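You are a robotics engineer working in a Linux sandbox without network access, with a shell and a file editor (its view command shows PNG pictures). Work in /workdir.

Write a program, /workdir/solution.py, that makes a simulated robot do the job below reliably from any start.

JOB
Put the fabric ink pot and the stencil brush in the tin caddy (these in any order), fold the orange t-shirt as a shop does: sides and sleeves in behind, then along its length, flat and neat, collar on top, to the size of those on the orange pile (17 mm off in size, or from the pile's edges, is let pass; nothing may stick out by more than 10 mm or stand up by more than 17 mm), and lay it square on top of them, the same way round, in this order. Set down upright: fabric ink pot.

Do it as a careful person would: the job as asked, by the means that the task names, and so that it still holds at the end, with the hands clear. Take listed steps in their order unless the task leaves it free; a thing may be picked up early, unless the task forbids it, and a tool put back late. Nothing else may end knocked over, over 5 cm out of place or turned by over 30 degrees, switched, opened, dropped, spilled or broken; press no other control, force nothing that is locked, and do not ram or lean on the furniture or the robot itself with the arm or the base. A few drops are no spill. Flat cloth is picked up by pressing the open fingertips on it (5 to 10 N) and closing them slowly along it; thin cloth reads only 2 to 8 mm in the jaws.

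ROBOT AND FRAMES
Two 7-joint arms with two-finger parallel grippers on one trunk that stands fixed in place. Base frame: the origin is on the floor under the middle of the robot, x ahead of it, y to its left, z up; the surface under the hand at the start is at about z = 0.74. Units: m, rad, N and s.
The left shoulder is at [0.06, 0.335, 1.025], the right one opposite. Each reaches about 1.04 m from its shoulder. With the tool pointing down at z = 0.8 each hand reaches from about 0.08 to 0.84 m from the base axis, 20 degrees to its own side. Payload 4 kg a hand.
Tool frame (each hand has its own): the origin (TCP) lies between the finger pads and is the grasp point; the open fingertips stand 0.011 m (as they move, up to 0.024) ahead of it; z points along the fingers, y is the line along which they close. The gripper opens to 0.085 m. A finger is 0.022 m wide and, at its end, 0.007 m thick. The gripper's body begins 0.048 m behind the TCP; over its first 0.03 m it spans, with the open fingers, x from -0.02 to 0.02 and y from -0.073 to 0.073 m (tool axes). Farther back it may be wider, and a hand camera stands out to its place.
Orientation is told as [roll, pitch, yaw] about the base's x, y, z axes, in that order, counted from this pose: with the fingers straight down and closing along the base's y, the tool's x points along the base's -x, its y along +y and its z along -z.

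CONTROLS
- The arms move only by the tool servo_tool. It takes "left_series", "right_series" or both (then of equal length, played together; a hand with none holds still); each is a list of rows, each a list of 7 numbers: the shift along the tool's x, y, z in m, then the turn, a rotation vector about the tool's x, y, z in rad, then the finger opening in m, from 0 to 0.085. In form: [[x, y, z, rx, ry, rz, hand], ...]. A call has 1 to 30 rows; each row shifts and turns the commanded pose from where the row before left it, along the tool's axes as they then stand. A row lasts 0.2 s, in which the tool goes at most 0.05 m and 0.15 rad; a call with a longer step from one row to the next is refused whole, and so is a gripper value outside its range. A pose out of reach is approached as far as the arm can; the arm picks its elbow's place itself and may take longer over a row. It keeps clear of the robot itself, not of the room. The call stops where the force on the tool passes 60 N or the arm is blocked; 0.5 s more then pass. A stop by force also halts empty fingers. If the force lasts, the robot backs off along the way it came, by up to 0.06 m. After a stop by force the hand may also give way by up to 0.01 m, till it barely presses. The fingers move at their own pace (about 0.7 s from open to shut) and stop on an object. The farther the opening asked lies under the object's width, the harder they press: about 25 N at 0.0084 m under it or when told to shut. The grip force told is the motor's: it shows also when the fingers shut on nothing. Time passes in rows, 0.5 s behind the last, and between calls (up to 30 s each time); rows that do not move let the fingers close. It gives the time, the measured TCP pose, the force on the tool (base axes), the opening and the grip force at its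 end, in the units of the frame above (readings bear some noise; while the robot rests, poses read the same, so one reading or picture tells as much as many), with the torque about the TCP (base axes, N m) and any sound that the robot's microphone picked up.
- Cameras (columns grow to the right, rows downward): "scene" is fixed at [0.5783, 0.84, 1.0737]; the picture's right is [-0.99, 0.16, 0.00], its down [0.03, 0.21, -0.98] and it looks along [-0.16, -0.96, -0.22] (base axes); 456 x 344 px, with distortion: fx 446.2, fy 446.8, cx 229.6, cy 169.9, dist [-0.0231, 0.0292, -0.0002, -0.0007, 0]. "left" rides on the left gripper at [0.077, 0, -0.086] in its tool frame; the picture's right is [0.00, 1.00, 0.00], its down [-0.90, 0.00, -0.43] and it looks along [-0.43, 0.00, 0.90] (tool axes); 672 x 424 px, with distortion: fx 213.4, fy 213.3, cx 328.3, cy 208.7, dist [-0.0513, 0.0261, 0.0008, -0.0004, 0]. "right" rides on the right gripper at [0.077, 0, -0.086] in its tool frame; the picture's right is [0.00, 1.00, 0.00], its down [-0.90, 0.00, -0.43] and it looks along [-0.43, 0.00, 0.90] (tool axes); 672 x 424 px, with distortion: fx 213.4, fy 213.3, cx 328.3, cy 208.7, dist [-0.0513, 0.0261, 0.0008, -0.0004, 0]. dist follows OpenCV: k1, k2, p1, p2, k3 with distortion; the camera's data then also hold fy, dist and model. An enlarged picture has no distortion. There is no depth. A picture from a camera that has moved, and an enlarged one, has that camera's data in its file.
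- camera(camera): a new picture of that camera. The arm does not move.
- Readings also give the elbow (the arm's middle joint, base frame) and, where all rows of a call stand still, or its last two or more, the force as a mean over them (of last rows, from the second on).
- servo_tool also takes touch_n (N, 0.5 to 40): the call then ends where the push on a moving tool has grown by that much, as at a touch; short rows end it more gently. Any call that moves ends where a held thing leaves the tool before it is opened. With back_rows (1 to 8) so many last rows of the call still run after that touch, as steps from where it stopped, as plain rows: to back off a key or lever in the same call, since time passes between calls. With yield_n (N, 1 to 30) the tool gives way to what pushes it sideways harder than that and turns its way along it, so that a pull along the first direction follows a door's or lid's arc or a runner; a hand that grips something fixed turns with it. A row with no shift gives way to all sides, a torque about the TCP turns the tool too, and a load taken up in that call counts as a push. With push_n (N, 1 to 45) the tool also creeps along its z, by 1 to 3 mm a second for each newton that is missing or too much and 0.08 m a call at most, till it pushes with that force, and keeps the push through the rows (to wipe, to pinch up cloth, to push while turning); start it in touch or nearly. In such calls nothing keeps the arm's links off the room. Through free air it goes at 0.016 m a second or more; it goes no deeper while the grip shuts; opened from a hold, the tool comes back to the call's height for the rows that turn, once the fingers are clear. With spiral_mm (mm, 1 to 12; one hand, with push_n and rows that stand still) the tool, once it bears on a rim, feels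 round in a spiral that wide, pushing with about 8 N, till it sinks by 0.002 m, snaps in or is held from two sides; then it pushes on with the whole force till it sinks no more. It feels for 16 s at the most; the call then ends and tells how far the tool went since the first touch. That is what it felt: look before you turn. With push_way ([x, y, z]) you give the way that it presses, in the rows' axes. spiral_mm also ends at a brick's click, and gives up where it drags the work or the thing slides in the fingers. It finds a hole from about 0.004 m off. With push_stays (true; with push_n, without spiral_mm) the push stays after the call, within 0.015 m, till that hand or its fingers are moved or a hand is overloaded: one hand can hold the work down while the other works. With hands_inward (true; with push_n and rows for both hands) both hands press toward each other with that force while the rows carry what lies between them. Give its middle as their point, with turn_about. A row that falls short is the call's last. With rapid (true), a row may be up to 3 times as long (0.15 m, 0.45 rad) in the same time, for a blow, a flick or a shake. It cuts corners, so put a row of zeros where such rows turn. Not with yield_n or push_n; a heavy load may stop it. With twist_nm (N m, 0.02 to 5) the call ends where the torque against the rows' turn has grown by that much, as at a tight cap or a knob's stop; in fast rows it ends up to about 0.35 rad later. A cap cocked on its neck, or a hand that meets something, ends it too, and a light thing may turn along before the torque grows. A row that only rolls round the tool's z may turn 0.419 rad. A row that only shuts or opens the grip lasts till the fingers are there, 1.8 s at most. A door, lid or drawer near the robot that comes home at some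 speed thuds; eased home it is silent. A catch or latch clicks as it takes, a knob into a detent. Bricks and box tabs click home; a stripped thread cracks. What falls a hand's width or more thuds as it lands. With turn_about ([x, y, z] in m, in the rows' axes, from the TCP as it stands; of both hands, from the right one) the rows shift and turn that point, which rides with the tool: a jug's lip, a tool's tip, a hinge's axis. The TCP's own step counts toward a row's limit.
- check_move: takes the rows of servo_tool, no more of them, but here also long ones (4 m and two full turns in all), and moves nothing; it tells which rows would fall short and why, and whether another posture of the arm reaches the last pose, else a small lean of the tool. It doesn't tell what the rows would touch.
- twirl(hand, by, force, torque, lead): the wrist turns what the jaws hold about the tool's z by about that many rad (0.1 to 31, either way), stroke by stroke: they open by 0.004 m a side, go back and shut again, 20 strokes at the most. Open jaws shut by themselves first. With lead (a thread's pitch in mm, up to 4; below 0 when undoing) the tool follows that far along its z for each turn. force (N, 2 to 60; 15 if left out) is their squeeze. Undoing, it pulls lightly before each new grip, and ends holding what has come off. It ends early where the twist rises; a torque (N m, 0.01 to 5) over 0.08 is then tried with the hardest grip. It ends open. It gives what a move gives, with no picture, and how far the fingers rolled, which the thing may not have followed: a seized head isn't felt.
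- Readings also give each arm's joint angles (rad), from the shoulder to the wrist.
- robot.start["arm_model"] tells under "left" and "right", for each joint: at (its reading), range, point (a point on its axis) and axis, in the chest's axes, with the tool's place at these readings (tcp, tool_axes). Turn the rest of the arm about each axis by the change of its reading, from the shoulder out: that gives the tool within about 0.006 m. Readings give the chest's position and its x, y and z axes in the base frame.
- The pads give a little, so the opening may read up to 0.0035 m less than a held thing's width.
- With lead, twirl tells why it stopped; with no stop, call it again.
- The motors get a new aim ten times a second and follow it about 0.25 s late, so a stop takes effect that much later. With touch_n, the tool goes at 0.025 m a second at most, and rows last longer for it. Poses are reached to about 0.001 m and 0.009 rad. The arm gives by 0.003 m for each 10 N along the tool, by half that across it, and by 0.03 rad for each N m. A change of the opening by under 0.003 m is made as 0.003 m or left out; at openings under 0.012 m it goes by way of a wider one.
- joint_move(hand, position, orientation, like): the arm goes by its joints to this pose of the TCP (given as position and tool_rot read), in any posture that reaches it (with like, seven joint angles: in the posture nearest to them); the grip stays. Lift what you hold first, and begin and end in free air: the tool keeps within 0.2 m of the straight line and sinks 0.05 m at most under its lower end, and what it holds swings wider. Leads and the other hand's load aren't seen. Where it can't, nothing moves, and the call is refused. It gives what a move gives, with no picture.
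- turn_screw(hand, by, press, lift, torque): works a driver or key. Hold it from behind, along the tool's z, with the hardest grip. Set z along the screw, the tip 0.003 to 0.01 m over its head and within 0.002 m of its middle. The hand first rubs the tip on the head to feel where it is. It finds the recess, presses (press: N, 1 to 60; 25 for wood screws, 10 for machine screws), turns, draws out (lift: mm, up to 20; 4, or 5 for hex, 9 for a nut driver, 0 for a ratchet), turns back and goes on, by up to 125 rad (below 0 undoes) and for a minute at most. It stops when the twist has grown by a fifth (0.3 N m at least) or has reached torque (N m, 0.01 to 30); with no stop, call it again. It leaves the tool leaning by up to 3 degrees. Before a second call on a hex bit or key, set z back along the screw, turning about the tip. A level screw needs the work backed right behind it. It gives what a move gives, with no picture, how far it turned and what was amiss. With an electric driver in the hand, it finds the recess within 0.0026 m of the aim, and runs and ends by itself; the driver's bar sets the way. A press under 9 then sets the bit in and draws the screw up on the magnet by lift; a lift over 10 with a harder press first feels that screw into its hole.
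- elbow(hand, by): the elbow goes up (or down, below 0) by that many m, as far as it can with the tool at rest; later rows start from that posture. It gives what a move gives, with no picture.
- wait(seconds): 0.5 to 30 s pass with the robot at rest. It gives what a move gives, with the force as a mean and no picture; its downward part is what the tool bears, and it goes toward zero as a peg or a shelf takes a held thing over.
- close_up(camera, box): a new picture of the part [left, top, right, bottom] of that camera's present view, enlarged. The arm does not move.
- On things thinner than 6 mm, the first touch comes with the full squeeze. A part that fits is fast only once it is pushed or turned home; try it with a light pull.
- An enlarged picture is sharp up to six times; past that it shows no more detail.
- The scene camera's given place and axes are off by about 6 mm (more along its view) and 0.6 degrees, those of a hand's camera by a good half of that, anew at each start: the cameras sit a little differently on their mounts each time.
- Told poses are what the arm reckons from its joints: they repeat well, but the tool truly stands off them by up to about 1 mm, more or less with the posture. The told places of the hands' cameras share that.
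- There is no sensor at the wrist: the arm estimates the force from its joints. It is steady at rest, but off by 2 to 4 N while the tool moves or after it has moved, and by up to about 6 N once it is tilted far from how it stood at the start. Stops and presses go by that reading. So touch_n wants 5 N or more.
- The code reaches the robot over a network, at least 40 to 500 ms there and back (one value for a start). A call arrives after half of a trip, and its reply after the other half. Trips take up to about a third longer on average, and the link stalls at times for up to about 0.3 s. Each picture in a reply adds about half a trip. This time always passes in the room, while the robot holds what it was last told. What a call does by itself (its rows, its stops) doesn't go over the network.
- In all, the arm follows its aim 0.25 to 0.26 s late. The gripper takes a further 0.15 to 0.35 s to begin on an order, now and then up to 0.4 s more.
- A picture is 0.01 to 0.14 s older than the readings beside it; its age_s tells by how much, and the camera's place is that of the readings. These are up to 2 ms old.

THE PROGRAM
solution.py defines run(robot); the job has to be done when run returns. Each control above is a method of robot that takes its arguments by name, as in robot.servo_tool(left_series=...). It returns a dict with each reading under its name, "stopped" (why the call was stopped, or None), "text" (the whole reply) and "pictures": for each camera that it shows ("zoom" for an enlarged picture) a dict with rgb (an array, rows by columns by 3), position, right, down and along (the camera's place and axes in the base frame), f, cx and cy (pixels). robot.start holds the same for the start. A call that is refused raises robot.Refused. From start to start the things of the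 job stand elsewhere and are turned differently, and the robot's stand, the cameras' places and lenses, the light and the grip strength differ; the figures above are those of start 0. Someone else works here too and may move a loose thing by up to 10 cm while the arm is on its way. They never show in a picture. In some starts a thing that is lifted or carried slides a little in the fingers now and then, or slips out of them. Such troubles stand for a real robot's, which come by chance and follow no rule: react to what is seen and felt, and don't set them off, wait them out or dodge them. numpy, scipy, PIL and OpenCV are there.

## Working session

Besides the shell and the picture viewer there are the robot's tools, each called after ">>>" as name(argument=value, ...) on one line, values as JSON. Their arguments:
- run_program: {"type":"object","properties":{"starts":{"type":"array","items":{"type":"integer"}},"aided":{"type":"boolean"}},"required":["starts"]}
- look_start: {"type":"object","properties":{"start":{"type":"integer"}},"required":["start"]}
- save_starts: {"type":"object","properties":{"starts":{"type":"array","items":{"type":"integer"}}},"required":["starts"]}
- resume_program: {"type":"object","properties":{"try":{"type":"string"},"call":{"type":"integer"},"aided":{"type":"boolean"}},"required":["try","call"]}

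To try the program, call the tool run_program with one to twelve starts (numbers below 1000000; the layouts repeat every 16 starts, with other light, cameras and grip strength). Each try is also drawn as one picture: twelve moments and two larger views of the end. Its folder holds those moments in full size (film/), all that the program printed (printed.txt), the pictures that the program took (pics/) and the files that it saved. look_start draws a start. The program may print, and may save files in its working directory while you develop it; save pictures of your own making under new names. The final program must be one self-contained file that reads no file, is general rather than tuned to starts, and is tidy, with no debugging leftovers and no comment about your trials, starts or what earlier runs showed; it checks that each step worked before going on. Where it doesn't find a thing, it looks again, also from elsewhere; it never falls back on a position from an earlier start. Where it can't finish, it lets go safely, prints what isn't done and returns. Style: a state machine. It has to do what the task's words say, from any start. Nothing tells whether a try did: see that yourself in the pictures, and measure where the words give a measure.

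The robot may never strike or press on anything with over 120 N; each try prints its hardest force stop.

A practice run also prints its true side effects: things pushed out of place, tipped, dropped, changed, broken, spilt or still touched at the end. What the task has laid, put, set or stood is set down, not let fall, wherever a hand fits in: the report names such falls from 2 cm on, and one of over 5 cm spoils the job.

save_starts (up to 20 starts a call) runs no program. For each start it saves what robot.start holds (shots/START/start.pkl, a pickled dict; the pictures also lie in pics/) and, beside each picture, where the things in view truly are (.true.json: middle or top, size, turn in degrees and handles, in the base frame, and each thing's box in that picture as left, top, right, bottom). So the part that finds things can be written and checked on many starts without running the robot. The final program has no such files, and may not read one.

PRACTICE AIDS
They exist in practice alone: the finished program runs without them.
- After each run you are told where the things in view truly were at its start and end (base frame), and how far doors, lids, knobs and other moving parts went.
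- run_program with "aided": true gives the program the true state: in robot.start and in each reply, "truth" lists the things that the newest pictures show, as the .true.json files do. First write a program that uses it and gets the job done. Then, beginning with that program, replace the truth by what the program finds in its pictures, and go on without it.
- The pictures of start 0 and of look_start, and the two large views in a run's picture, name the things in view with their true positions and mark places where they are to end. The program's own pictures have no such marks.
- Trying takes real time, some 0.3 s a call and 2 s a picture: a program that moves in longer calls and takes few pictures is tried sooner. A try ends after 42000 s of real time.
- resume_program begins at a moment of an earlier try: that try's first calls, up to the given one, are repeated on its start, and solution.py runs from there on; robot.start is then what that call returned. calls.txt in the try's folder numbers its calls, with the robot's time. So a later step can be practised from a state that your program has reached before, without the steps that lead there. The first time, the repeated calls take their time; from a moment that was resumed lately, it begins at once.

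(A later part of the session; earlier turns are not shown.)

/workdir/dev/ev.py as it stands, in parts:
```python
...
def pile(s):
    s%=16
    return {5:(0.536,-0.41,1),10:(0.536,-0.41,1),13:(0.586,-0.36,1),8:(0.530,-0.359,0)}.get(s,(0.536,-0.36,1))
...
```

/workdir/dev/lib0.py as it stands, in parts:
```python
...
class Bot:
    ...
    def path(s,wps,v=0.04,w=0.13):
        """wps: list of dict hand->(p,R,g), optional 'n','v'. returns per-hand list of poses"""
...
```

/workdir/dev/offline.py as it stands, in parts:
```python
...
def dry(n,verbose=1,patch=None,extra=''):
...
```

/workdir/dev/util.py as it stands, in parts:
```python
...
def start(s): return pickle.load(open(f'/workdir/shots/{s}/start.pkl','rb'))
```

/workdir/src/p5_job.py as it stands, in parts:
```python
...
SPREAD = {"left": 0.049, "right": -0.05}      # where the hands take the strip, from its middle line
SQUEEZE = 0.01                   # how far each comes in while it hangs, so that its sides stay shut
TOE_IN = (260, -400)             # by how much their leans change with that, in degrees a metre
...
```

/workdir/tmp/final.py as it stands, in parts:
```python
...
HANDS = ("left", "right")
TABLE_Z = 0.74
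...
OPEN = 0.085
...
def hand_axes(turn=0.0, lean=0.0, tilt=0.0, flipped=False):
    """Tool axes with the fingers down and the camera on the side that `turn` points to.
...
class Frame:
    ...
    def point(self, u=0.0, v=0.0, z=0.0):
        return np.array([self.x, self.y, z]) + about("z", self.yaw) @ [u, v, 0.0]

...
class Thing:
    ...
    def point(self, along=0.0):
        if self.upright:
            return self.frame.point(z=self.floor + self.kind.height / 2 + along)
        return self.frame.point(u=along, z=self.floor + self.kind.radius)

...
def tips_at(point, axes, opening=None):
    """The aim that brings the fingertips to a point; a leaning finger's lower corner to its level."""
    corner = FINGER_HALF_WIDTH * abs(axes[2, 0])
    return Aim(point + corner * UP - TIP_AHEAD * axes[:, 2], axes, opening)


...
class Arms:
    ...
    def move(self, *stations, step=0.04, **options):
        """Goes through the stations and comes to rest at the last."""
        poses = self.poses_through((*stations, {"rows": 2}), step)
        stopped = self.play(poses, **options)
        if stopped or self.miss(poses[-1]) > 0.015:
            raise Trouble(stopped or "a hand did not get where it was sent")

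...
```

View /workdir/tmp/m.png

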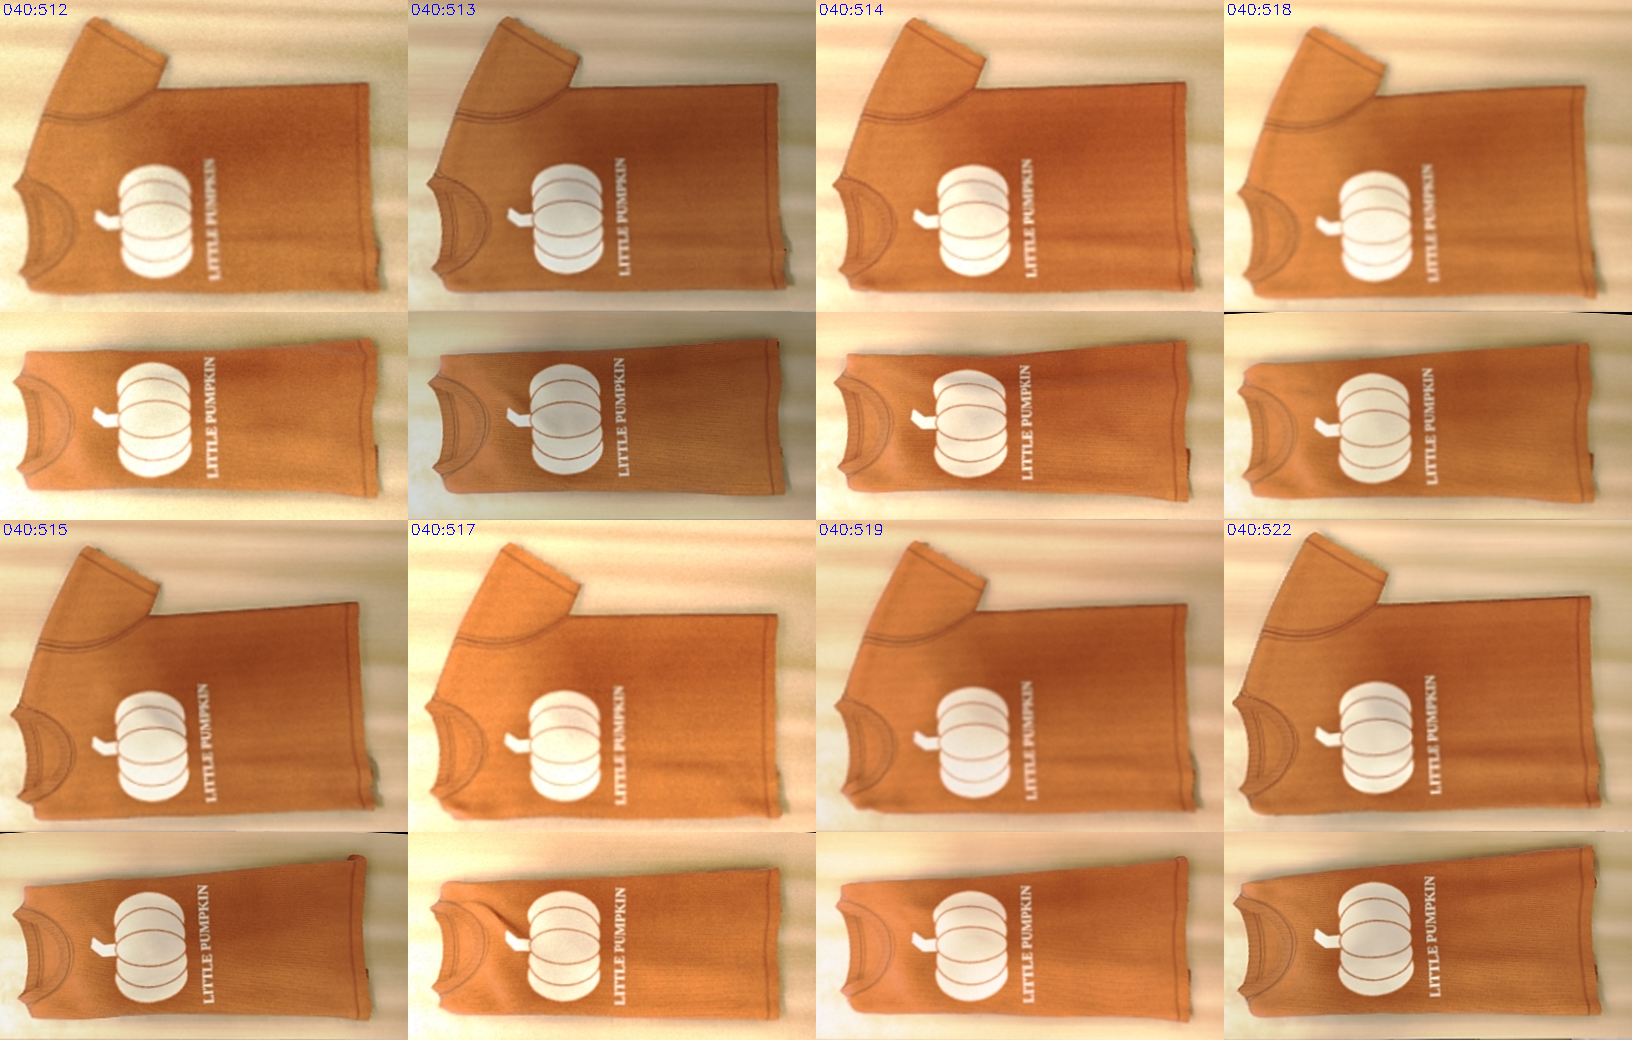

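```bash
cd /workdir && ls runs/031_start0 runs/032_start100 runs/040_start512 | head -40; cat dev/x15.py; ls tmp | head -50; diff tmp/src_032/p5_job.py tmp/src_037/p5_job.py | head -40
```

```text
runs/031_start0:
calls.txt
film
film.png
log.txt
mounts.pkl
pics
printed.txt
solution.py

runs/032_start100:
calls.txt
film
film.png
mounts.pkl
pics
printed.txt
solution.py

runs/040_start512:
calls.txt
film
film.png
mounts.pkl
pics
printed.txt
solution.py

VAR=[('a',260),('b',1400)]; V=VAR[0]
_pm=Job.pinch_middle
def _p(s):
    global TOE_IN
    TOE_IN=V[1]; return _pm(s)
_p.__name__='pinch_middle'; Job.pinch_middle=_p
#RUN
_spy('overhang')
_dr=Job.draw_onto_pile
def _d(s): TRACK(s,'pinched',s.crease); return _dr(s)
_d.__name__='draw_onto_pile'; Job.draw_onto_pile=_d
def TRACK(s,tag,frame):
    s.arms.call('camera',camera='scene'); t=TRUE(s,'orange t-shirt')
    if t:
        f=lambda p:np.c_[frame.local(np.array(p).reshape(-1,3)),np.array(p).reshape(-1,3)[:,2]-0.74]*1e3
        LOG('    TRACK',tag,f(t['own_corners']).round().astype(int).tolist(),f(t['neck']).round().astype(int).tolist(),f(t['corners']).round().astype(int).tolist(),t['top_z'],s.arms.width('left'),s.arms.width('right'))
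_sq=Job.square_up
def _s(s):
    LOG('    HELD',s.arms.width('left'),s.arms.width('right'),'yaw',s.target.yaw-s.pile.frame.yaw)
    return _sq(s)
_s.__name__='square_up'; Job.square_up=_s
_lk=Arms.look
def _look(a,hand):
    v=_lk(a,hand)
    if _ST[0]=='square_up' and hand=='left': SHIRT(JOB,f'lay{JOB.layings}')
    return v
Arms.look=_look
def run(robot):
    global V,JOB
    i=[0,1,2,3,4,5,6,7,9,10,11,13].index(START())%2; V=VAR[i]; LOG('VAR',i,V)
    JOB=Job(robot); JOB.run()
a.png
b.png
cases.pkl
final.py
log.txt
m.png
m023.png
m024.png
m2.png
ov0.png
ov1.png
p5_before_x11.py
src_032
src_037
src_040
state_104.pkl
state_306.pkl
stress_caddy.pkl
stress_cloth.pkl
stress_things.pkl
survey.pkl
t.py
t1.py
t10.py
t11.py
t12.py
t2.py
t6.py
t7.py
t8.py
t9.py
v1.py
v2.py
v3.py
v4.py
v5.py
v6.py
v7.py
x.py
```

```bash
cd /workdir && diff <(sed '/dev hook/,$d' runs/031_start0/solution.py | sed -n '/^# -* the arms/,$p') <(sed -n '/^# -* the arms/,$p' runs/032_start100/solution.py); echo =====; diff <(sed -n '/^# -* the arms/,$p' runs/032_start100/solution.py) <(sed -n '/^# -* the arms/,$p' runs/037_start300/solution.py); for d in runs/031_start*; do echo $d $(grep -h 'VAR\|PINCH\|HELD' $d/log.txt | tr '\n' ' '); done
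```

```text
53,56d52
<     def fingertips(self, hand):
<         position, axes, _ = self.aim(hand)
<         return position + TIP_AHEAD * axes[:, 2]
< 
198c194
< TOE_IN = 260
---
> TOE_IN = (260, -400)             # by how much their leans change with that, in degrees a metre
202a199,200
> LET_PASS = 0.017                 # off the pile's size or its edges
> PILE_RIM = 0.004                 # the pile's rounded edges lie this much beyond what is seen of them
235c233,234
<     Both lean to the left, the left one more, to clear each other and what stands right of the pile.
---
>     Both lean to the left, the left one more, to clear each other and what stands right of the pile;
>     `upright` takes as much off both leans.
238c237
<     leans = leans or (43 - upright + TOE_IN * squeeze, 9 - upright - 400 * squeeze)
---
>     leans = leans or np.array([43, 9]) - upright + squeeze * np.array(TOE_IN)
398c397
<         arms.move({**self.grip.aim(self.thing)}, jaws(2 * kind.radius - 0.012, [hand], rows=3))
---
>         arms.move(self.grip.aim(self.thing), jaws(2 * kind.radius - 0.012, [hand], rows=3))
546c545
<         if abs(slope) > 0.1 or v.max() > 0.02 or abs(u.max() - hem - self.shirt.length) > 0.03:
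---
>         if not (abs(slope) < 0.1 and v.max() < 0.02 and abs(u.max() - hem - self.shirt.length) < 0.03):
575c574
<         if abs(strip.width - self.pile.width - np.mean(STRIP)) > 0.02 or abs(strip.length - self.shirt.length) > 0.03:
---
>         if not (abs(strip.width - self.pile.width - np.mean(STRIP)) < 0.02 and abs(strip.length - self.shirt.length) < 0.03):
587c586
<         arms.move({**jaws(MIDDLE_PINCH, rows=4)}, hold(0.11))
---
>         arms.move(jaws(MIDDLE_PINCH, rows=4), hold(0.11))
601c600
<         self.target = pile.moved(u=0.0165 - self.pile.length / 2)
---
>         self.target = pile.moved(u=0.0165 - self.pile.length / 2, turn=0.5)
653c652,654
<         if max(self.pile.distance(point) for point in convex(outline)) > 0.017:
---
>         beyond = max(self.pile.distance(point) for point in convex(outline))
>         wider = np.ptp(self.pile.frame.local(outline)[:, 1]) - self.pile.width
>         if max(beyond, wider) > LET_PASS + PILE_RIM:
661,662d661
< 
< 
=====
38a39
>         self.casts = {}
61c62,63
<         return View(hand, picture, self.width(hand), self.mounts[hand])
---
>         cast = self.casts.setdefault(hand, colour_cast(picture))
>         return View(hand, picture, self.width(hand), self.mounts[hand], cast)
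runs/031_start0 VAR 0 ('a', 260) PINCH pinch_first_side 0.0036 0.0036 PINCH pinch_second_side 0.0072 0.0079 PINCH pinch_middle 0.0076 0.0083 HELD 0.0068 0.0079 yaw 0.0
runs/031_start1 VAR 1 ('b', 1400) PINCH pinch_first_side 0.0065 0.0065 PINCH pinch_second_side 0.0061 0.0068 PINCH pinch_middle 0.0065 0.0085 HELD 0.0054 0.0075 yaw 0.0 HELD 0.0054 0.0075 yaw 2.750197416627961
runs/031_start10 VAR 1 ('b', 1400) PINCH pinch_first_side 0.0036 0.0036 PINCH pinch_second_side 0.0036 0.0036 PINCH pinch_middle 0.0059 0.0072 HELD 0.0056 0.0065 yaw 0.0
runs/031_start11 VAR 0 ('a', 260) PINCH pinch_first_side 0.0036 0.0068 PINCH pinch_second_side 0.0072 0.0076 PINCH pinch_middle 0.008 0.0076 HELD 0.0068 0.0068 yaw 0.0
runs/031_start13 VAR 1 ('b', 1400) PINCH pinch_first_side 0.0035 0.0035 PINCH pinch_second_side 0.0074 0.0039 PINCH pinch_middle 0.009 0.007 HELD 0.007 0.0066 yaw 0.0
runs/031_start2 VAR 0 ('a', 260) PINCH pinch_first_side 0.0036 0.0065 PINCH pinch_second_side 0.0036 0.0068 PINCH pinch_middle 0.0068 0.0077 HELD 0.0065 0.0071 yaw 0.0
runs/031_start3 VAR 1 ('b', 1400) PINCH pinch_first_side 0.0064 0.0072 PINCH pinch_second_side 0.0067 0.0045 PINCH pinch_middle 0.0077 0.0077 HELD 0.0067 0.0072 yaw 0.0 HELD 0.0067 0.0072 yaw 2.2918311805233023
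runs/031_start4 VAR 0 ('a', 260) PINCH pinch_first_side 0.0033 0.0073 PINCH pinch_second_side 0.0077 0.0073 PINCH pinch_middle 0.0077 0.0077 HELD 0.0068 0.0073 yaw 0.0
runs/031_start5 VAR 1 ('b', 1400) PINCH pinch_first_side 0.0036 0.004 PINCH pinch_second_side 0.0052 0.0044 PINCH pinch_middle 0.0084 0.0072 HELD 0.0072 0.0068 yaw 0.0
runs/031_start6 VAR 0 ('a', 260) PINCH pinch_first_side 0.0036 0.006 PINCH pinch_second_side 0.0044 0.0036 PINCH pinch_middle 0.0064 0.0084 HELD 0.0056 0.008 yaw 0.0
runs/031_start7 VAR 1 ('b', 1400) PINCH pinch_first_side 0.0036 0.0039 PINCH pinch_second_side 0.0036 0.0075 PINCH pinch_middle 0.0073 0.0075 HELD 0.0065 0.0073 yaw 0.0 HELD 0.0065 0.0073 yaw -2.750197416627954
runs/031_start9 VAR 0 ('a', 260) PINCH pinch_first_side 0.0035 0.0035 PINCH pinch_second_side 0.0035 0.0051 PINCH pinch_middle 0.008 0.009 HELD 0.007 0.0077 yaw 0.0
```

```bash
cd /workdir && nproc; grep STATE runs/039_start400/log.txt; sed -n '/STATE pinch_middle/,$p' runs/039_start401/log.txt | cut -c1-200; cat dev/offline.py
```

```text
2
STATE survey call=0 real=0
STATE locate call=15 real=31
STATE approach call=19 real=35
STATE take call=25 real=44
STATE carry_to_caddy call=28 real=49
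STATE set_down call=31 real=56
STATE check_caddy call=34 real=62
STATE next_thing call=36 real=63
STATE locate call=36 real=63
STATE approach call=40 real=68
STATE take call=46 real=74
STATE carry_to_caddy call=49 real=79
STATE carry_across call=51 real=86
STATE set_down call=52 real=89
STATE locate call=55 real=94
STATE approach call=59 real=99
STATE take call=65 real=108
STATE carry_to_caddy call=68 real=113
STATE carry_across call=70 real=119
STATE set_down call=71 real=122
STATE locate call=74 real=128
STATE approach call=78 real=134
STATE take call=84 real=144
STATE carry_to_caddy call=87 real=149
STATE set_down call=90 real=159
STATE check_caddy call=93 real=166
STATE next_thing call=95 real=168
STATE pinch_first_side call=95 real=168
STATE fold_first_side call=103 real=321
STATE pinch_second_side call=107 real=521
STATE fold_second_side call=112 real=653
STATE pinch_middle call=114 real=766
STATE draw_onto_pile call=122 real=932
STATE turn_onto_pile call=123 real=1060
STATE release call=124 real=1198
STATE inspect call=127 real=1314
STATE pinch_middle call=120 real=1023
  [121] t=293.5 servo_tool   
       r [0.4402 0.0908 0.9863] F [-0.7, 0.0, 0.7] w 0.0852 el [ 0.23 -0.16  1.37] q [ 0.8  0.6 -0.1  1.2  0.2  1.3 -1. ]
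  [122] t=293.5 camera right  
    TRUTH pinch_middle {'corners': [[0.62, -0.117, 0.747], [0.602, 0.304, 0.749], [0.449, 0.303, 0.751], [0.425, -0.111, 0.755]], 'top_z': 0.768, 'own_corners': [[0.472, -0.116, 0.742], [0.562, -0.123
    = measure_strip (0.5250,0.1017,89.1) 0.4338x0.1750 top 0.745
  [123] t=297.2 servo_tool   
       l [0.4773 0.4483 1.0225] F [-1.2, 0.1, -1.2] w 0.0852 el [0.18 0.38 1.42] q [-0.3  0.3 -0.1  1.5  0.   1.3  0.2]
       r [ 0.582  -0.0978  0.9603] F [-0.2, 0.7, 2.0] w 0.0852 el [ 0.29 -0.24  1.36] q [ 0.4  0.6 -0.1  1.3  0.1  1.2 -0.5]
  [124] t=304.7 joint_move   
       l [0.4634 0.1534 0.9046] F [0.9, 3.2, 0.1] w 0.0852 el [0.24 0.35 1.4 ] q [-0.   0.5 -0.9  2.3  1.6  0.8 -2.1]
  [125] t=306.0 joint_move   
       r [ 0.5709 -0.0979  0.9026] F [-0.3, -0.7, 1.0] w 0.0852 el [ 0.33 -0.27  1.34] q [ 0.2  0.7 -0.3  1.3  0.3  1.1 -0.6]
  [126] t=309.6 servo_tool   
       l [0.4632 0.0841 0.8743] F [-0.8, 0.9, -0.6] w 0.0679 el [0.3  0.29 1.36] q [ 0.2  0.6 -0.9  2.2  1.6  0.9 -2.2]
       r [0.5743 0.0811 0.8731] F [-1.0, -0.6, 0.9] w 0.0679 el [ 0.36 -0.14  1.26] q [ 0.6  1.  -0.3  0.9  0.3  1.3 -0.8]
  [127] t=311.4 servo_tool   
       l [0.4621 0.0831 0.7758] F [-0.1, 1.3, 1.6] w 0.0679 el [0.38 0.24 1.28] q [ 0.3  0.9 -0.8  2.2  2.   1.1 -2.6]
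       r [0.573  0.0816 0.7742] F [-0.1, -0.2, 0.4] w 0.0679 el [ 0.37 -0.13  1.22] q [ 0.6  1.1 -0.3  1.   0.3  1.1 -0.8]
  [128] t=318.3 servo_tool  {'push_n': 10} 
       l [0.4741 0.0812 0.769 ] F [-0.6, 0.6, 11.8] w 0.0072 el [0.38 0.24 1.27] q [ 0.3  0.9 -0.7  2.2  2.   1.1 -2.6]
       r [0.5764 0.0837 0.7679] F [0.4, -0.4, 9.4] w 0.0072 el [ 0.38 -0.13  1.21] q [ 0.6  1.1 -0.2  0.9  0.3  1.1 -0.8]
    PINCH pinch_middle 0.0072 0.0072
STATE draw_onto_pile call=128 real=1181
  [129] t=324.3 servo_tool   
       l [ 0.5045 -0.3652  0.9221] F [-0.3, 1.2, -1.3] w 0.0065 el [0.31 0.06 1.22] q [ 0.8  1.1 -0.8  1.   1.6  1.  -1.9]
       r [ 0.6146 -0.3852  0.9246] F [-0.4, 0.3, 0.3] w 0.0067 el [ 0.32 -0.31  1.36] q [ 0.1  0.7 -0.   1.4  0.5  1.1 -0.5]
STATE turn_onto_pile call=129 real=1336
  [130] t=329.4 servo_tool   
       l [ 0.437  -0.3     0.8238] F [0.5, 0.6, -1.4] w 0.006 el [0.43 0.19 1.17] q [ 0.4  1.2 -1.1  1.6  1.9  0.5 -0.7]
       r [ 0.439  -0.4099  0.8246] F [1.4, 1.2, 2.6] w 0.0067 el [ 0.24 -0.32  1.41] q [ 0.1  0.4  0.2  2.3  0.1  0.1 -1.5]
STATE release call=130 real=1423
  [131] t=332.8 servo_tool   
       l [ 0.4446 -0.2751  0.8278] F [-0.4, 2.3, -0.2] w 0.0199 el [0.44 0.22 1.18] q [ 0.3  1.2 -1.1  1.6  1.7  0.5 -0.5]
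       r [ 0.4501 -0.4283  0.828 ] F [-1.0, 1.3, 1.5] w 0.0196 el [ 0.26 -0.26  1.39] q [ 0.4  0.5  0.5  2.2  0.3  0.3 -1.8]
  [132] t=333.8 servo_tool  {'push_n': 10} 
       l [ 0.4449 -0.2788  0.8232] F [0.3, 2.6, 0.2] w 0.0199 el [0.44 0.21 1.17] q [ 0.3  1.2 -1.1  1.5  1.7  0.5 -0.5]
       r [ 0.4509 -0.4291  0.8249] F [-1.8, 1.1, 1.2] w 0.0196 el [ 0.26 -0.25  1.39] q [ 0.4  0.5  0.5  2.2  0.3  0.3 -1.8]
  [133] t=335.2 servo_tool   
       l [ 0.4451 -0.2763  0.8852] F [0.9, -0.1, -0.6] w 0.0199 el [0.43 0.23 1.2 ] q [ 0.3  1.1 -1.2  1.5  1.5  0.6 -0.3]
       r [ 0.4494 -0.429   0.8857] F [0.1, 1.0, 0.7] w 0.0196 el [ 0.2  -0.27  1.42] q [ 0.4  0.4  0.5  2.2  0.3  0.5 -1.8]
STATE inspect call=133 real=1471
  [134] t=335.2 close_up scene  
  [135] t=338.2 servo_tool   
       l [0.4807 0.0972 0.9848] F [0.2, 0.2, -0.3] w 0.0852 el [0.37 0.52 1.24] q [-0.5  1.  -1.7  1.7  0.9  1.2  0.4]
       r [ 0.5361 -0.2925  1.0068] F [-1.0, -0.8, 1.5] w 0.0852 el [ 0.23 -0.27  1.4 ] q [ 0.3  0.4  0.3  1.4 -0.   1.3 -1.6]
  [136] t=341.8 servo_tool   
       r [ 0.4678 -0.3602  1.0579] F [-0.9, 0.3, 1.1] w 0.0852 el [ 0.13 -0.34  1.44] q [-0.   0.2  0.1  1.6 -0.   1.2  0.1]
  [137] t=341.8 camera right  
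    TRUTH inspect {'corners': [[0.632, -0.451, 0.787], [0.611, -0.245, 0.782], [0.416, -0.291, 0.806], [0.422, -0.445, 0.797]], 'top_z': 0.821, 'own_corners': [[0.603, -0.279, 0.786], [0.613, -0.415, 
  [138] t=343.6 wait   
# kinematic dry run of the final program with stubbed perception: python3 dev/offline.py 0 5 13 ...
import sys,json; sys.path.insert(0,'/workdir/dev')
from sim import *
def dry(n,verbose=1,patch=None,extra=''):
    G={'__name__':'__main__'}; exec(open('/workdir/tmp/final.py').read()+extra,G); Frame,Panel,Thing=G['Frame'],G['Panel'],G['Thing']
    T={t['name']+str(t['centre'][2]>0.76 if 'fold' in t['name'] else ''):t for c in('scene','left','right') for t in json.load(open(f'/workdir/shots/{n}/pics/000_{c}.true.json'))['things'] if 'centre' in t}
    px,py,_=T['folded orange t-shirtTrue']['centre']; sx,sy,_=T['orange t-shirt']['centre']; ox,oy=sx-0.646,sy+0.005
    f=Fake(n,verbose); f.wall=-0.51+oy; job=G['Job'](f); A=job.arms
    rect=lambda x0,x1,y0,y1: G['convex'](np.array([[x0,y0],[x1,y0],[x1,y1],[x0,y1]]))
    things={K:Thing(K,Frame(*T[K.name]['centre'][:2],T[K.name]['yaw']),T[K.name]['tilt']<45) for K in(G['POT'],G['BRUSH'])}
    if patch: patch(G,things)
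    class V:
        def cloth_outlines(s,z): return [(rect(0.415+ox,0.86+ox,-0.2+oy,0.19+oy),1),(rect(px-.11,px+.11,py-.0925,py+.0925),1)]
        def cloth_at(s,p,z):
            if p[1]<py+0.1: return s.cloth_outlines(z)[1][0]
            return rect(0.427+ox,(0.68 if f.tag=='pinch_second_side' else 0.612)+ox,-0.22+oy+G.get('ROOM',-0.01),0.225+oy+G.get('ROOM',-0.01))
    A.look=lambda h: V()
    G['find_caddy']=lambda *a: G['replace'](G['CADDY'],frame=Frame(0.735+ox,-0.365+oy)); G['fit_mounts']=lambda *a:({},0); G['height_of_cloth']=lambda *a:0.772
    if 'overhang=lambda' not in extra: G['overhang']=lambda *a: 0.0
    G['measure_shirt']=lambda o: Panel(Frame(0.6375+ox,-0.005+oy),0.445,0.33)
    G['find_thing']=lambda K,*a: things[K]; G['sag_of']=lambda *a: 0.0
    A.width=lambda h: A.asked[h]+(0.011 if A.asked[h]>0 and job.grip and f.tag in('take','carry_across','carry_to_caddy','set_down') else 0.0075 if A.asked[h]==0 else 0)
    st=job.survey; seq=[]
    while st:
        f.tag=st.__name__
        if f.tag=='set_down': things[job.thing.kind]=job.thing
        if f.tag=='take': seq.append(f'{job.grip.hand[0]}{job.grip.turn:.0f}/{job.grip.lean}')
        try: st=st()
        except G['Trouble'] as e: print('TROUBLE',f.tag,e); break
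    print('layout',n,'t=%.0f'%f.t,seq)
if __name__=='__main__':
    for n in sys.argv[1:]: dry(int(n))
```

```bash
cd /workdir
cat dev/sim.py; python3 dev/offline.py 0 5 13 | grep -v '^  \(survey\|locate\|appr\|take\|carry\|set_\|check_c\)'; grep -h "TRUTH inspect" runs/031_start*/log.txt | grep -o "top_z': [0-9.]*" | tr '\n' ' '
```

```text
# offline servo model: run a program against a fake robot (kinematics only) and report clearances
import numpy as np, cv2, pickle, sys
from scipy.spatial.transform import Rotation as Rot
R0=np.diag([-1.0,1.0,-1.0])
class Fake:
    class Refused(Exception): pass
    def __init__(s,n=1,verbose=True):
        s.start=pickle.load(open(f'/workdir/shots/{n}/start.pkl','rb')); s.M=s.start['arm_model']; s.C=np.array(s.start['chest position'])
        s.q={h:np.array(s.M[h]['at'],float) for h in s.M}; s.g={h:0.085 for h in s.M}; s.t=0; s.verbose=verbose; s.tag=''
    def fk(s,h,q):
        m=s.M[h]; R=np.eye(3); t=np.zeros(3); pts=[]; ax=[]
        for i in range(7):
            p=np.array(m['point'][i]); pts.append(R@p+t+s.C); ax.append(R@np.array(m['axis'][i]))
            Q=cv2.Rodrigues(np.array(m['axis'][i])*(q[i]-m['at'][i]))[0]
            t=R@(p-Q@p)+t; R=R@Q
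        return R@np.array(m['tcp'])+t+s.C, R@np.array(m['tool_axes']).T, np.array(pts), np.array(ax)
    def track(s,h,p,R):
        q=s.q[h].copy(); lo,hi=np.array(s.M[h]['range']).T
        for _ in range(40):
            a,B,P,A=s.fk(h,q); e=np.r_[p-a,0.3*cv2.Rodrigues(R@B.T)[0].ravel()]
            if np.linalg.norm(e)<1e-4: break
            J=np.vstack([np.cross(A,a-P).T,0.3*A.T])
            q=np.clip(q+J.T@np.linalg.solve(J@J.T+1e-4*np.eye(6),e),lo,hi)
        d=np.abs(q-s.q[h]).max(); s.q[h]=q; return np.linalg.norm(e),d
    def body(s,h):
        a,R,P,_=s.fk(h,s.q[h]); L=np.linspace(0,1,12)[:,None]
        arm=np.vstack([P[1]+L*(P[3]-P[1]),P[3]+L*(P[5]-P[3]),P[5]+L*(a-0.19*R[:,2]-P[5])])
        w=0.04+0.033*s.g[h]/0.085
        B=[(-.055,.04,-.02,.02,-.125,-.083),(0,.095,-.03,.03,-.115,-.083),(0,.085,-.045,.045,-.16,-.145),(-.02,.02,-w,w,-.08,-.02),(-.011,.011,-s.g[h]/2-.007,s.g[h]/2+.007,-.02,.0225),(-.04,.04,-.04,.04,-.19,-.06)]
        G=np.array([[x,y,z] for b in B for x in np.linspace(b[0],b[1],4) for y in np.linspace(b[2],b[3],3) for z in np.linspace(b[4],b[5],3)])
        return arm,G@R.T+a,P
    def stats(s,st):
        from scipy.spatial.distance import cdist
        (a,g,P),(b,k,Q)=s.body('left'),s.body('right')
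        v={'arm':cdist(a,b).min(),'armgrip':min(cdist(a,k).min(),cdist(b,g).min()),'grip':cdist(g,k).min(),'wall':min(b[:,1].min()-0.055,k[:,1].min())-(getattr(s,'wall',-0.51)+0.51),
           'column':min(np.linalg.norm(x[6:,:2],axis=1).min() for x in(a,b))}
        for h in s.q:
            lo,hi=np.array(s.M[h]['range']).T; m=np.minimum(s.q[h]-lo,hi-s.q[h]); v[h[0]+'lim']=m.min(); v[h[0]+'q6']=abs(s.q[h][5])
        for n,x in v.items(): st[n]=min(st.get(n,9),x)
    def reply(s,st=None):
        d={'stopped':None,'text':'','clock':s.t,'pictures':{}}
        for h in s.q:
            a,R,P,_=s.fk(h,s.q[h])
            d.update({h+'_position':a.tolist(),h+'_tool_rot':Rot.from_matrix(R@R0).as_euler('xyz').tolist(),h+'_wrist_force':[0,0,0],h+'_grip_width':max(s.g[h],0.004),h+'_grasp_force':20,h+'_elbow':P[3].tolist(),h+'_joint angles':s.q[h].tolist()})
        if st and s.verbose:
            bad={'arm':0.16,'armgrip':0.085,'grip':0.02,'wall':-0.495,'column':0.15,'llim':0.15,'rlim':0.15,'lq6':0.15,'rq6':0.15}
            w=[f'{k}={v:.3f}' for k,v in st.items() if (v<bad[k] if k in bad else v>{'err':0.001,'step':0.3}[k])]
            if w or s.verbose==2: print(f'  {s.tag[:14]:14s} t={s.t:.0f}',' '.join(w),'| l',np.round(s.q['left'],1),'r',np.round(s.q['right'],1))
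        return d
    def servo_tool(s,left_series=None,right_series=None,**k):
        S={h:r for h,r in (('left',left_series),('right',right_series)) if r}; cur={h:s.fk(h,s.q[h])[:2] for h in S}; st={}; err=step=0
        for i in range(len(next(iter(S.values())))):
            for h in S:
                r=S[h][i]; p,R=cur[h]; assert np.linalg.norm(r[:3])<=0.05*(3 if k.get('rapid') else 1) and np.linalg.norm(r[3:6])<=0.15*(3 if k.get("rapid") else 1)
                cur[h]=(p+R@r[:3],R@Rot.from_rotvec(r[3:6]).as_matrix()); s.g[h]=r[6]
                e,d=s.track(h,*cur[h]); err=max(err,e); step=max(step,d)
            s.stats(st); s.t+=0.2
        s.t+=0.7; st['err']=err; st['step']=step
        return s.reply(st)
    def joint_move(s,hand,position,orientation,like):
        q0=s.q[hand].copy(); s.q[hand]=np.array(like); e,_=s.track(hand,np.array(position),Rot.from_euler('xyz',orientation).as_matrix()@R0); q1=s.q[hand].copy(); st={}
        for a in np.linspace(0,1,12): s.q[hand]=q0+a*(q1-q0); s.stats(st)
        s.t+=1+np.abs(q1-q0).max()/0.33; st['err']=e
        return s.reply(st)
    def camera(s,camera): return {**s.reply(),'pictures':{camera:s.start['pictures'][camera]}}
    def close_up(s,camera,box): return {**s.reply(),'pictures':{'zoom':s.start['pictures'][camera]}}
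    def wait(s,seconds): s.t+=seconds; return s.reply()
def fakebot(G,n=1):
    f=Fake(n)
    class B(G['Bot']):
        def log(s,tag=''): pass
        def truth(s,*a): pass
        def call(s,fn,tag='',**k): f.tag=tag or ''; return super().call(fn,tag,**k)
    return B(f)
  pinch_first_si t=136 arm=0.159 | l [ 0.2  1.1 -0.6  0.8  0.8  1.   2.5] r [ 0.9  0.7 -0.1  1.4  0.3  0.9 -1.1]
  draw_onto_pile t=213 arm=0.158 | l [ 0.9  1.1 -0.8  1.   1.5  0.9 -1.9] r [ 0.   0.7 -0.1  1.4  0.5  1.1 -0.6]
  turn_onto_pile t=219 grip=0.019 rq6=0.124 | l [ 0.4  1.2 -1.   1.6  1.9  0.4 -0.7] r [ 0.1  0.4  0.2  2.3  0.2  0.1 -1.7]
  release        t=222 rq6=0.124 | l [ 0.3  1.1 -1.   1.5  1.5  0.3 -0.4] r [ 0.4  0.5  0.4  2.2  0.5  0.3 -2. ]
layout 0 t=231 ['r90/15', 'r51/15']
  pinch_first_si t=135 arm=0.158 | l [ 0.3  1.2 -0.5  0.6  0.8  1.1  2.5] r [ 0.8  0.6 -0.1  1.6  0.3  0.8 -1.1]
  draw_onto_pile t=211 arm=0.141 | l [ 1.   1.2 -0.7  0.8  1.4  0.9 -1.7] r [-0.1  0.6 -0.2  1.4  0.6  1.1 -0.5]
  turn_onto_pile t=217 arm=0.152 grip=0.019 rq6=0.122 | l [ 0.6  1.2 -0.9  1.4  1.6  0.3 -0.5] r [-0.2  0.4  0.1  2.3  0.1  0.1 -1.4]
  release        t=220 rq6=0.122 | l [ 0.5  1.2 -1.   1.4  1.4  0.4 -0.3] r [ 0.2  0.5  0.4  2.2  0.4  0.3 -1.8]
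layout 5 t=230 ['r90/15', 'r47/15']
  pinch_first_si t=168 arm=0.149 | l [ 0.2  1.2 -0.5  0.6  0.8  1.   2.5] r [ 0.8  0.7 -0.1  1.4  0.4  0.9 -1.1]
  pinch_first_si t=170 arm=0.154 | l [ 0.2  1.3 -0.5  0.7  0.8  0.8  2.4] r [ 0.9  0.9 -0.1  1.5  0.4  0.7 -1.2]
  draw_onto_pile t=244 arm=0.157 | l [ 0.8  1.1 -0.7  0.9  1.5  0.9 -1.7] r [ 0.   0.8 -0.1  1.2  0.5  1.2 -0.5]
  turn_onto_pile t=250 grip=0.019 | l [ 0.4  1.2 -0.9  1.4  1.6  0.3 -0.3] r [ 0.1  0.5  0.2  2.2  0.2  0.2 -1.7]
layout 13 t=262 ['r90/15', 'l-17/15', 'r-25/15']
top_z': 0.82 top_z': 0.815 top_z': 0.816 top_z': 0.817 top_z': 0.817 top_z': 0.819 top_z': 0.815 top_z': 0.817 top_z': 0.819 top_z': 0.816 top_z': 0.819 top_z': 0.817 
```

```bash
cd /workdir && cat > dev/x18.py <<'E'

# variants of the middle hold: spread, flipped left, leans at the pinch / hanging / laid
VARS={
 'base':dict(sp=(0.049,-0.05),flip=False,pinch=(36,2),hang=(43,9),sq=0.01),
 'F':dict(sp=(0.039,-0.040),flip=True,pinch=(24,-3),hang=(36,6),sq=0.0),
 'G':dict(sp=(0.046,-0.047),flip=True,pinch=(18,-3),hang=(34,7),sq=0.005),
}
V=VARS['base']
def middle_hold(frame,z,tilt=0.0,squeeze=0.0,upright=0.0,leans=None,opening=None,**more):
    if squeeze>0: squeeze*=V['sq']/SQUEEZE
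    sp=dict(zip(HANDS,V['sp']))
    if squeeze<0: sp=dict(SPREAD)
    places={h:frame.point(v=v-squeeze*np.sign(v),z=z) for h,v in sp.items()}
    if leans is None: leans=np.array(V['hang'])+upright/7*(np.array(V['pinch'])-V['hang'])+squeeze*np.array(TOE_IN)
    return {**{h:tips_at(places[h],hand_axes(frame.yaw-90,lean,tilt,flipped=V['flip'] and h=='left'),opening) for h,lean in zip(HANDS,leans)},**more}
def _inspect_pre(s):
    if V['flip']: s.arms.move({'left':tips_at(s.pile.frame.point(-0.04,0.25,TABLE_Z+0.22),hand_axes(-60,35,flipped=True),OPEN)})
#RUN
E
cat > tmp/t.py <<'E'
import sys; sys.path.insert(0,'dev')
from offline import dry
x=open('dev/x18.py').read()
for v in sys.argv[1:]:
    for n in (0,5,13):
        print('==',v,n); dry(n,1,extra=x+f"\nV=VARS['{v}']\n")
E
python3 tmp/t.py F G | grep -v '^  \(survey\|locate\|appr\|take\|carry\|set_\|check_c\|pinch_first\)'; python3 -c "
import pickle; print(pickle.load(open('shots/0/start.pkl','rb'))['arm_model']['left']['range'])"
```

```text
== F 0
  draw_onto_pile t=212 arm=0.153 | l [ 0.8  1.1 -0.7  0.9  1.2  0.9  1.5] r [ 0.   0.7 -0.1  1.4  0.5  1.2 -0.5]
  turn_onto_pile t=217 arm=0.155 grip=0.018 llim=0.000 rq6=0.132 err=0.165 | l [ 0.4  1.3 -1.3  1.4  1.8  0.8  2.8] r [-0.   0.4  0.1  2.3  0.1  0.1 -1.6]
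  release        t=220 rq6=0.132 | l [ 0.2  1.4 -1.4  1.5  1.8  0.7  2.8] r [ 0.3  0.5  0.4  2.2  0.5  0.3 -2. ]
  inspect        t=229 llim=0.000 err=0.679 step=4.746 | l [-0.2  1.6 -2.5  1.6 -1.6 -2.   3.1] r [ 0.2  0.4  0.2  1.4  0.   1.3 -1.7]
  inspect        t=233 llim=0.000 | l [-0.2  1.6 -2.5  1.6 -1.6 -2.   3.1] r [-0.1  0.2 -0.1  1.6  0.   1.2  0.1]
layout 0 t=233 ['r90/15', 'r51/15']
== F 5
  draw_onto_pile t=211 arm=0.153 | l [ 1.   1.2 -0.7  0.6  1.1  1.   1.7] r [-0.1  0.7 -0.1  1.4  0.5  1.1 -0.5]
  turn_onto_pile t=217 arm=0.142 grip=0.018 llim=0.000 rq6=0.142 err=0.210 | l [ 0.5  1.4 -1.3  1.2  1.7  0.8  2.9] r [-0.3  0.4  0.   2.3  0.1  0.1 -1.3]
  release        t=220 llim=0.123 rq6=0.142 | l [ 0.4  1.4 -1.4  1.4  1.7  0.7  2.9] r [ 0.2  0.5  0.4  2.2  0.4  0.3 -1.8]
  release        t=222 llim=0.114 | l [ 0.4  1.3 -1.4  1.4  1.6  0.8  2.9] r [ 0.2  0.4  0.4  2.1  0.4  0.5 -1.8]
  inspect        t=228 llim=0.000 err=0.754 step=6.109 | l [-0.1  0.5 -0.7  1.6  3.1 -0.9 -2. ] r [ 0.1  0.4  0.2  1.4  0.   1.3 -1.6]
  inspect        t=232 llim=0.000 | l [-0.1  0.5 -0.7  1.6  3.1 -0.9 -2. ] r [-0.3  0.2 -0.1  1.6 -0.   1.2  0.2]
layout 5 t=232 ['r90/15', 'r47/15']
== F 13
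  pinch_middle   t=234 arm=0.157 | l [ 0.4  0.8 -0.7  1.6  1.1  0.9  1.6] r [ 0.4  1.  -0.3  0.9  0.2  1.3 -0.6]
  draw_onto_pile t=244 arm=0.128 | l [ 0.8  1.1 -0.7  0.8  1.1  0.9  1.7] r [ 0.1  0.8 -0.1  1.1  0.5  1.3 -0.5]
  turn_onto_pile t=250 arm=0.137 grip=0.017 llim=0.000 err=0.243 | l [ 0.4  1.4 -1.3  1.3  1.7  0.8  3. ] r [-0.   0.5  0.1  2.2  0.1  0.2 -1.6]
  release        t=252 llim=0.000 err=0.010 | l [ 0.2  1.4 -1.4  1.4  1.7  0.7  3. ] r [ 0.3  0.6  0.4  2.   0.4  0.4 -1.9]
  release        t=254 llim=0.014 | l [ 0.2  1.4 -1.4  1.4  1.7  0.7  3. ] r [ 0.3  0.6  0.4  2.   0.4  0.4 -1.9]
  release        t=255 llim=0.000 err=0.011 | l [ 0.2  1.4 -1.5  1.4  1.6  0.8  3.1] r [ 0.3  0.5  0.4  2.   0.4  0.6 -1.9]
  inspect        t=261 llim=0.000 err=0.621 step=4.235 | l [-3.1 -0.1 -3.1  2.  -3.1 -0.4  3.1] r [ 0.2  0.6  0.2  1.2  0.   1.4 -1.7]
TROUBLE inspect a hand did not get where it was sent
layout 13 t=261 ['r90/15', 'l-17/15', 'r-25/15']
== G 0
  pinch_middle   t=202 arm=0.157 | l [ 0.4  0.7 -0.7  1.7  0.9  0.9  1.6] r [ 0.4  0.9 -0.3  1.1  0.3  1.2 -0.7]
  draw_onto_pile t=212 arm=0.138 | l [ 0.9  1.  -0.6  0.9  1.1  0.8  1.6] r [ 0.   0.7 -0.1  1.4  0.5  1.2 -0.5]
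  turn_onto_pile t=218 arm=0.152 llim=0.000 rq6=0.129 err=0.165 step=0.306 | l [ 0.4  1.3 -1.3  1.4  1.8  0.9  2.8] r [-0.   0.4  0.2  2.3  0.1  0.1 -1.6]
  release        t=221 rq6=0.129 | l [ 0.2  1.4 -1.4  1.5  1.8  0.7  2.8] r [ 0.4  0.5  0.4  2.2  0.4  0.3 -2. ]
  inspect        t=229 llim=0.000 err=0.679 step=2.738 | l [-2.6 -0.5 -2.6  1.6 -0.7  1.2  1.8] r [ 0.3  0.4  0.2  1.4  0.   1.3 -1.7]
layout 0 t=233 ['r90/15', 'r51/15']
== G 5
  pinch_middle   t=201 arm=0.154 | l [ 0.5  0.8 -0.7  1.5  0.9  1.   1.6] r [ 0.3  0.8 -0.4  1.2  0.3  1.2 -0.6]
  draw_onto_pile t=211 arm=0.137 | l [ 1.   1.2 -0.6  0.6  1.   0.9  1.8] r [-0.1  0.7 -0.1  1.4  0.5  1.1 -0.5]
  turn_onto_pile t=217 arm=0.139 llim=0.000 rq6=0.137 err=0.210 step=0.314 | l [ 0.5  1.4 -1.3  1.2  1.7  0.9  2.9] r [-0.2  0.4  0.1  2.3  0.1  0.1 -1.3]
  release        t=220 llim=0.122 rq6=0.137 | l [ 0.4  1.4 -1.4  1.4  1.7  0.7  2.9] r [ 0.2  0.5  0.4  2.2  0.4  0.3 -1.8]
  release        t=223 llim=0.114 | l [ 0.4  1.3 -1.4  1.4  1.6  0.8  2.9] r [ 0.2  0.4  0.4  2.1  0.4  0.5 -1.8]
  inspect        t=229 llim=0.000 err=0.754 step=6.109 | l [-0.1  0.5 -0.7  1.6  3.1 -0.9 -2. ] r [ 0.2  0.4  0.2  1.4  0.   1.3 -1.6]
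  inspect        t=232 llim=0.000 | l [-0.1  0.5 -0.7  1.6  3.1 -0.9 -2. ] r [-0.2  0.2 -0.   1.6 -0.   1.2  0.2]
layout 5 t=232 ['r90/15', 'r47/15']
== G 13
  pinch_middle   t=234 arm=0.137 | l [ 0.4  0.8 -0.7  1.5  0.9  0.9  1.7] r [ 0.4  1.  -0.3  0.9  0.2  1.4 -0.6]
  pinch_middle   t=236 arm=0.144 | l [ 0.5  0.9 -0.5  1.6  1.   0.7  1.6] r [ 0.4  1.1 -0.3  1.   0.3  1.2 -0.6]
  pinch_middle   t=239 arm=0.156 | l [ 0.5  0.9 -0.5  1.6  1.   0.7  1.6] r [ 0.4  1.1 -0.3  1.   0.3  1.2 -0.6]
  draw_onto_pile t=244 arm=0.113 | l [ 0.8  1.1 -0.6  0.7  1.   0.9  1.8] r [ 0.1  0.8 -0.1  1.1  0.5  1.3 -0.5]
  turn_onto_pile t=250 arm=0.134 llim=0.000 err=0.243 step=0.336 | l [ 0.4  1.4 -1.3  1.3  1.7  0.9  3. ] r [-0.   0.5  0.1  2.2  0.1  0.2 -1.6]
  release        t=253 llim=0.000 err=0.009 | l [ 0.2  1.4 -1.4  1.4  1.7  0.7  3. ] r [ 0.3  0.6  0.4  2.   0.3  0.4 -1.9]
  release        t=254 llim=0.014 | l [ 0.2  1.4 -1.4  1.4  1.7  0.7  3. ] r [ 0.3  0.6  0.4  2.   0.3  0.4 -1.9]
  release        t=256 llim=0.000 err=0.011 | l [ 0.2  1.4 -1.5  1.4  1.6  0.8  3.1] r [ 0.3  0.5  0.4  2.   0.3  0.6 -1.8]
  inspect        t=261 llim=0.000 err=0.621 step=4.212 | l [ 2.6 -1.1  1.5  1.5  0.8  1.3  0.6] r [ 0.2  0.6  0.2  1.2 -0.   1.4 -1.6]
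layout 13 t=265 ['r90/15', 'l-17/15', 'r-25/15']
[[-3.05433, 3.05433], [-2.19911, 2.19911], [-3.05433, 3.05433], [0.03491, 2.53073], [-3.05433, 3.05433], [-2.04204, 2.04204], [-3.05433, 3.05433]]
```

```bash
cd /workdir && python3 dev/judge.py 039 | cut -c1-75; python3 -c "
import cv2; im=cv2.imread('tmp/m.png'); cv2.imwrite('tmp/m.png',cv2.resize(im,None,fx=0.8,fy=0.8,interpolation=cv2.INTER_AREA))"
```

```text
039_start400       outline L  -3 R +13 far  +2 near  +7 size 199x238 | box 
039_start401       outline L +16 R  +3 far  +5 near  +3 size 208x237 | box 
039_start402       outline L  +6 R  +4 far  +4 near  +5 size 199x238 | box 
039_start403       outline L +12 R  +5 far  +3 near  +4 size 206x236 | box 
039_start404       outline L +20 R  +1 far  +2 near  +2 size 209x232 | insp
039_start405       outline L  +1 R  +3 far  +7 near  -5 size 193x231 | The 
039_start406       outline L +17 R  -3 far  +1 near  +8 size 203x238 | The 
039_start407       outline L  +8 R  +1 far  +3 near  -3 size 198x229 | box 
039_start408       outline L  +5 R  +1 far  +7 near  +0 size 195x236 | box 
039_start409       outline L  +2 R  +6 far  +7 near  -0 size 197x235 | box 
039_start410       outline L  +7 R  +2 far  +4 near  +3 size 198x237 | box 
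039_start411       outline L  +3 R  +8 far  +4 near  -0 size 201x233 | box 
```

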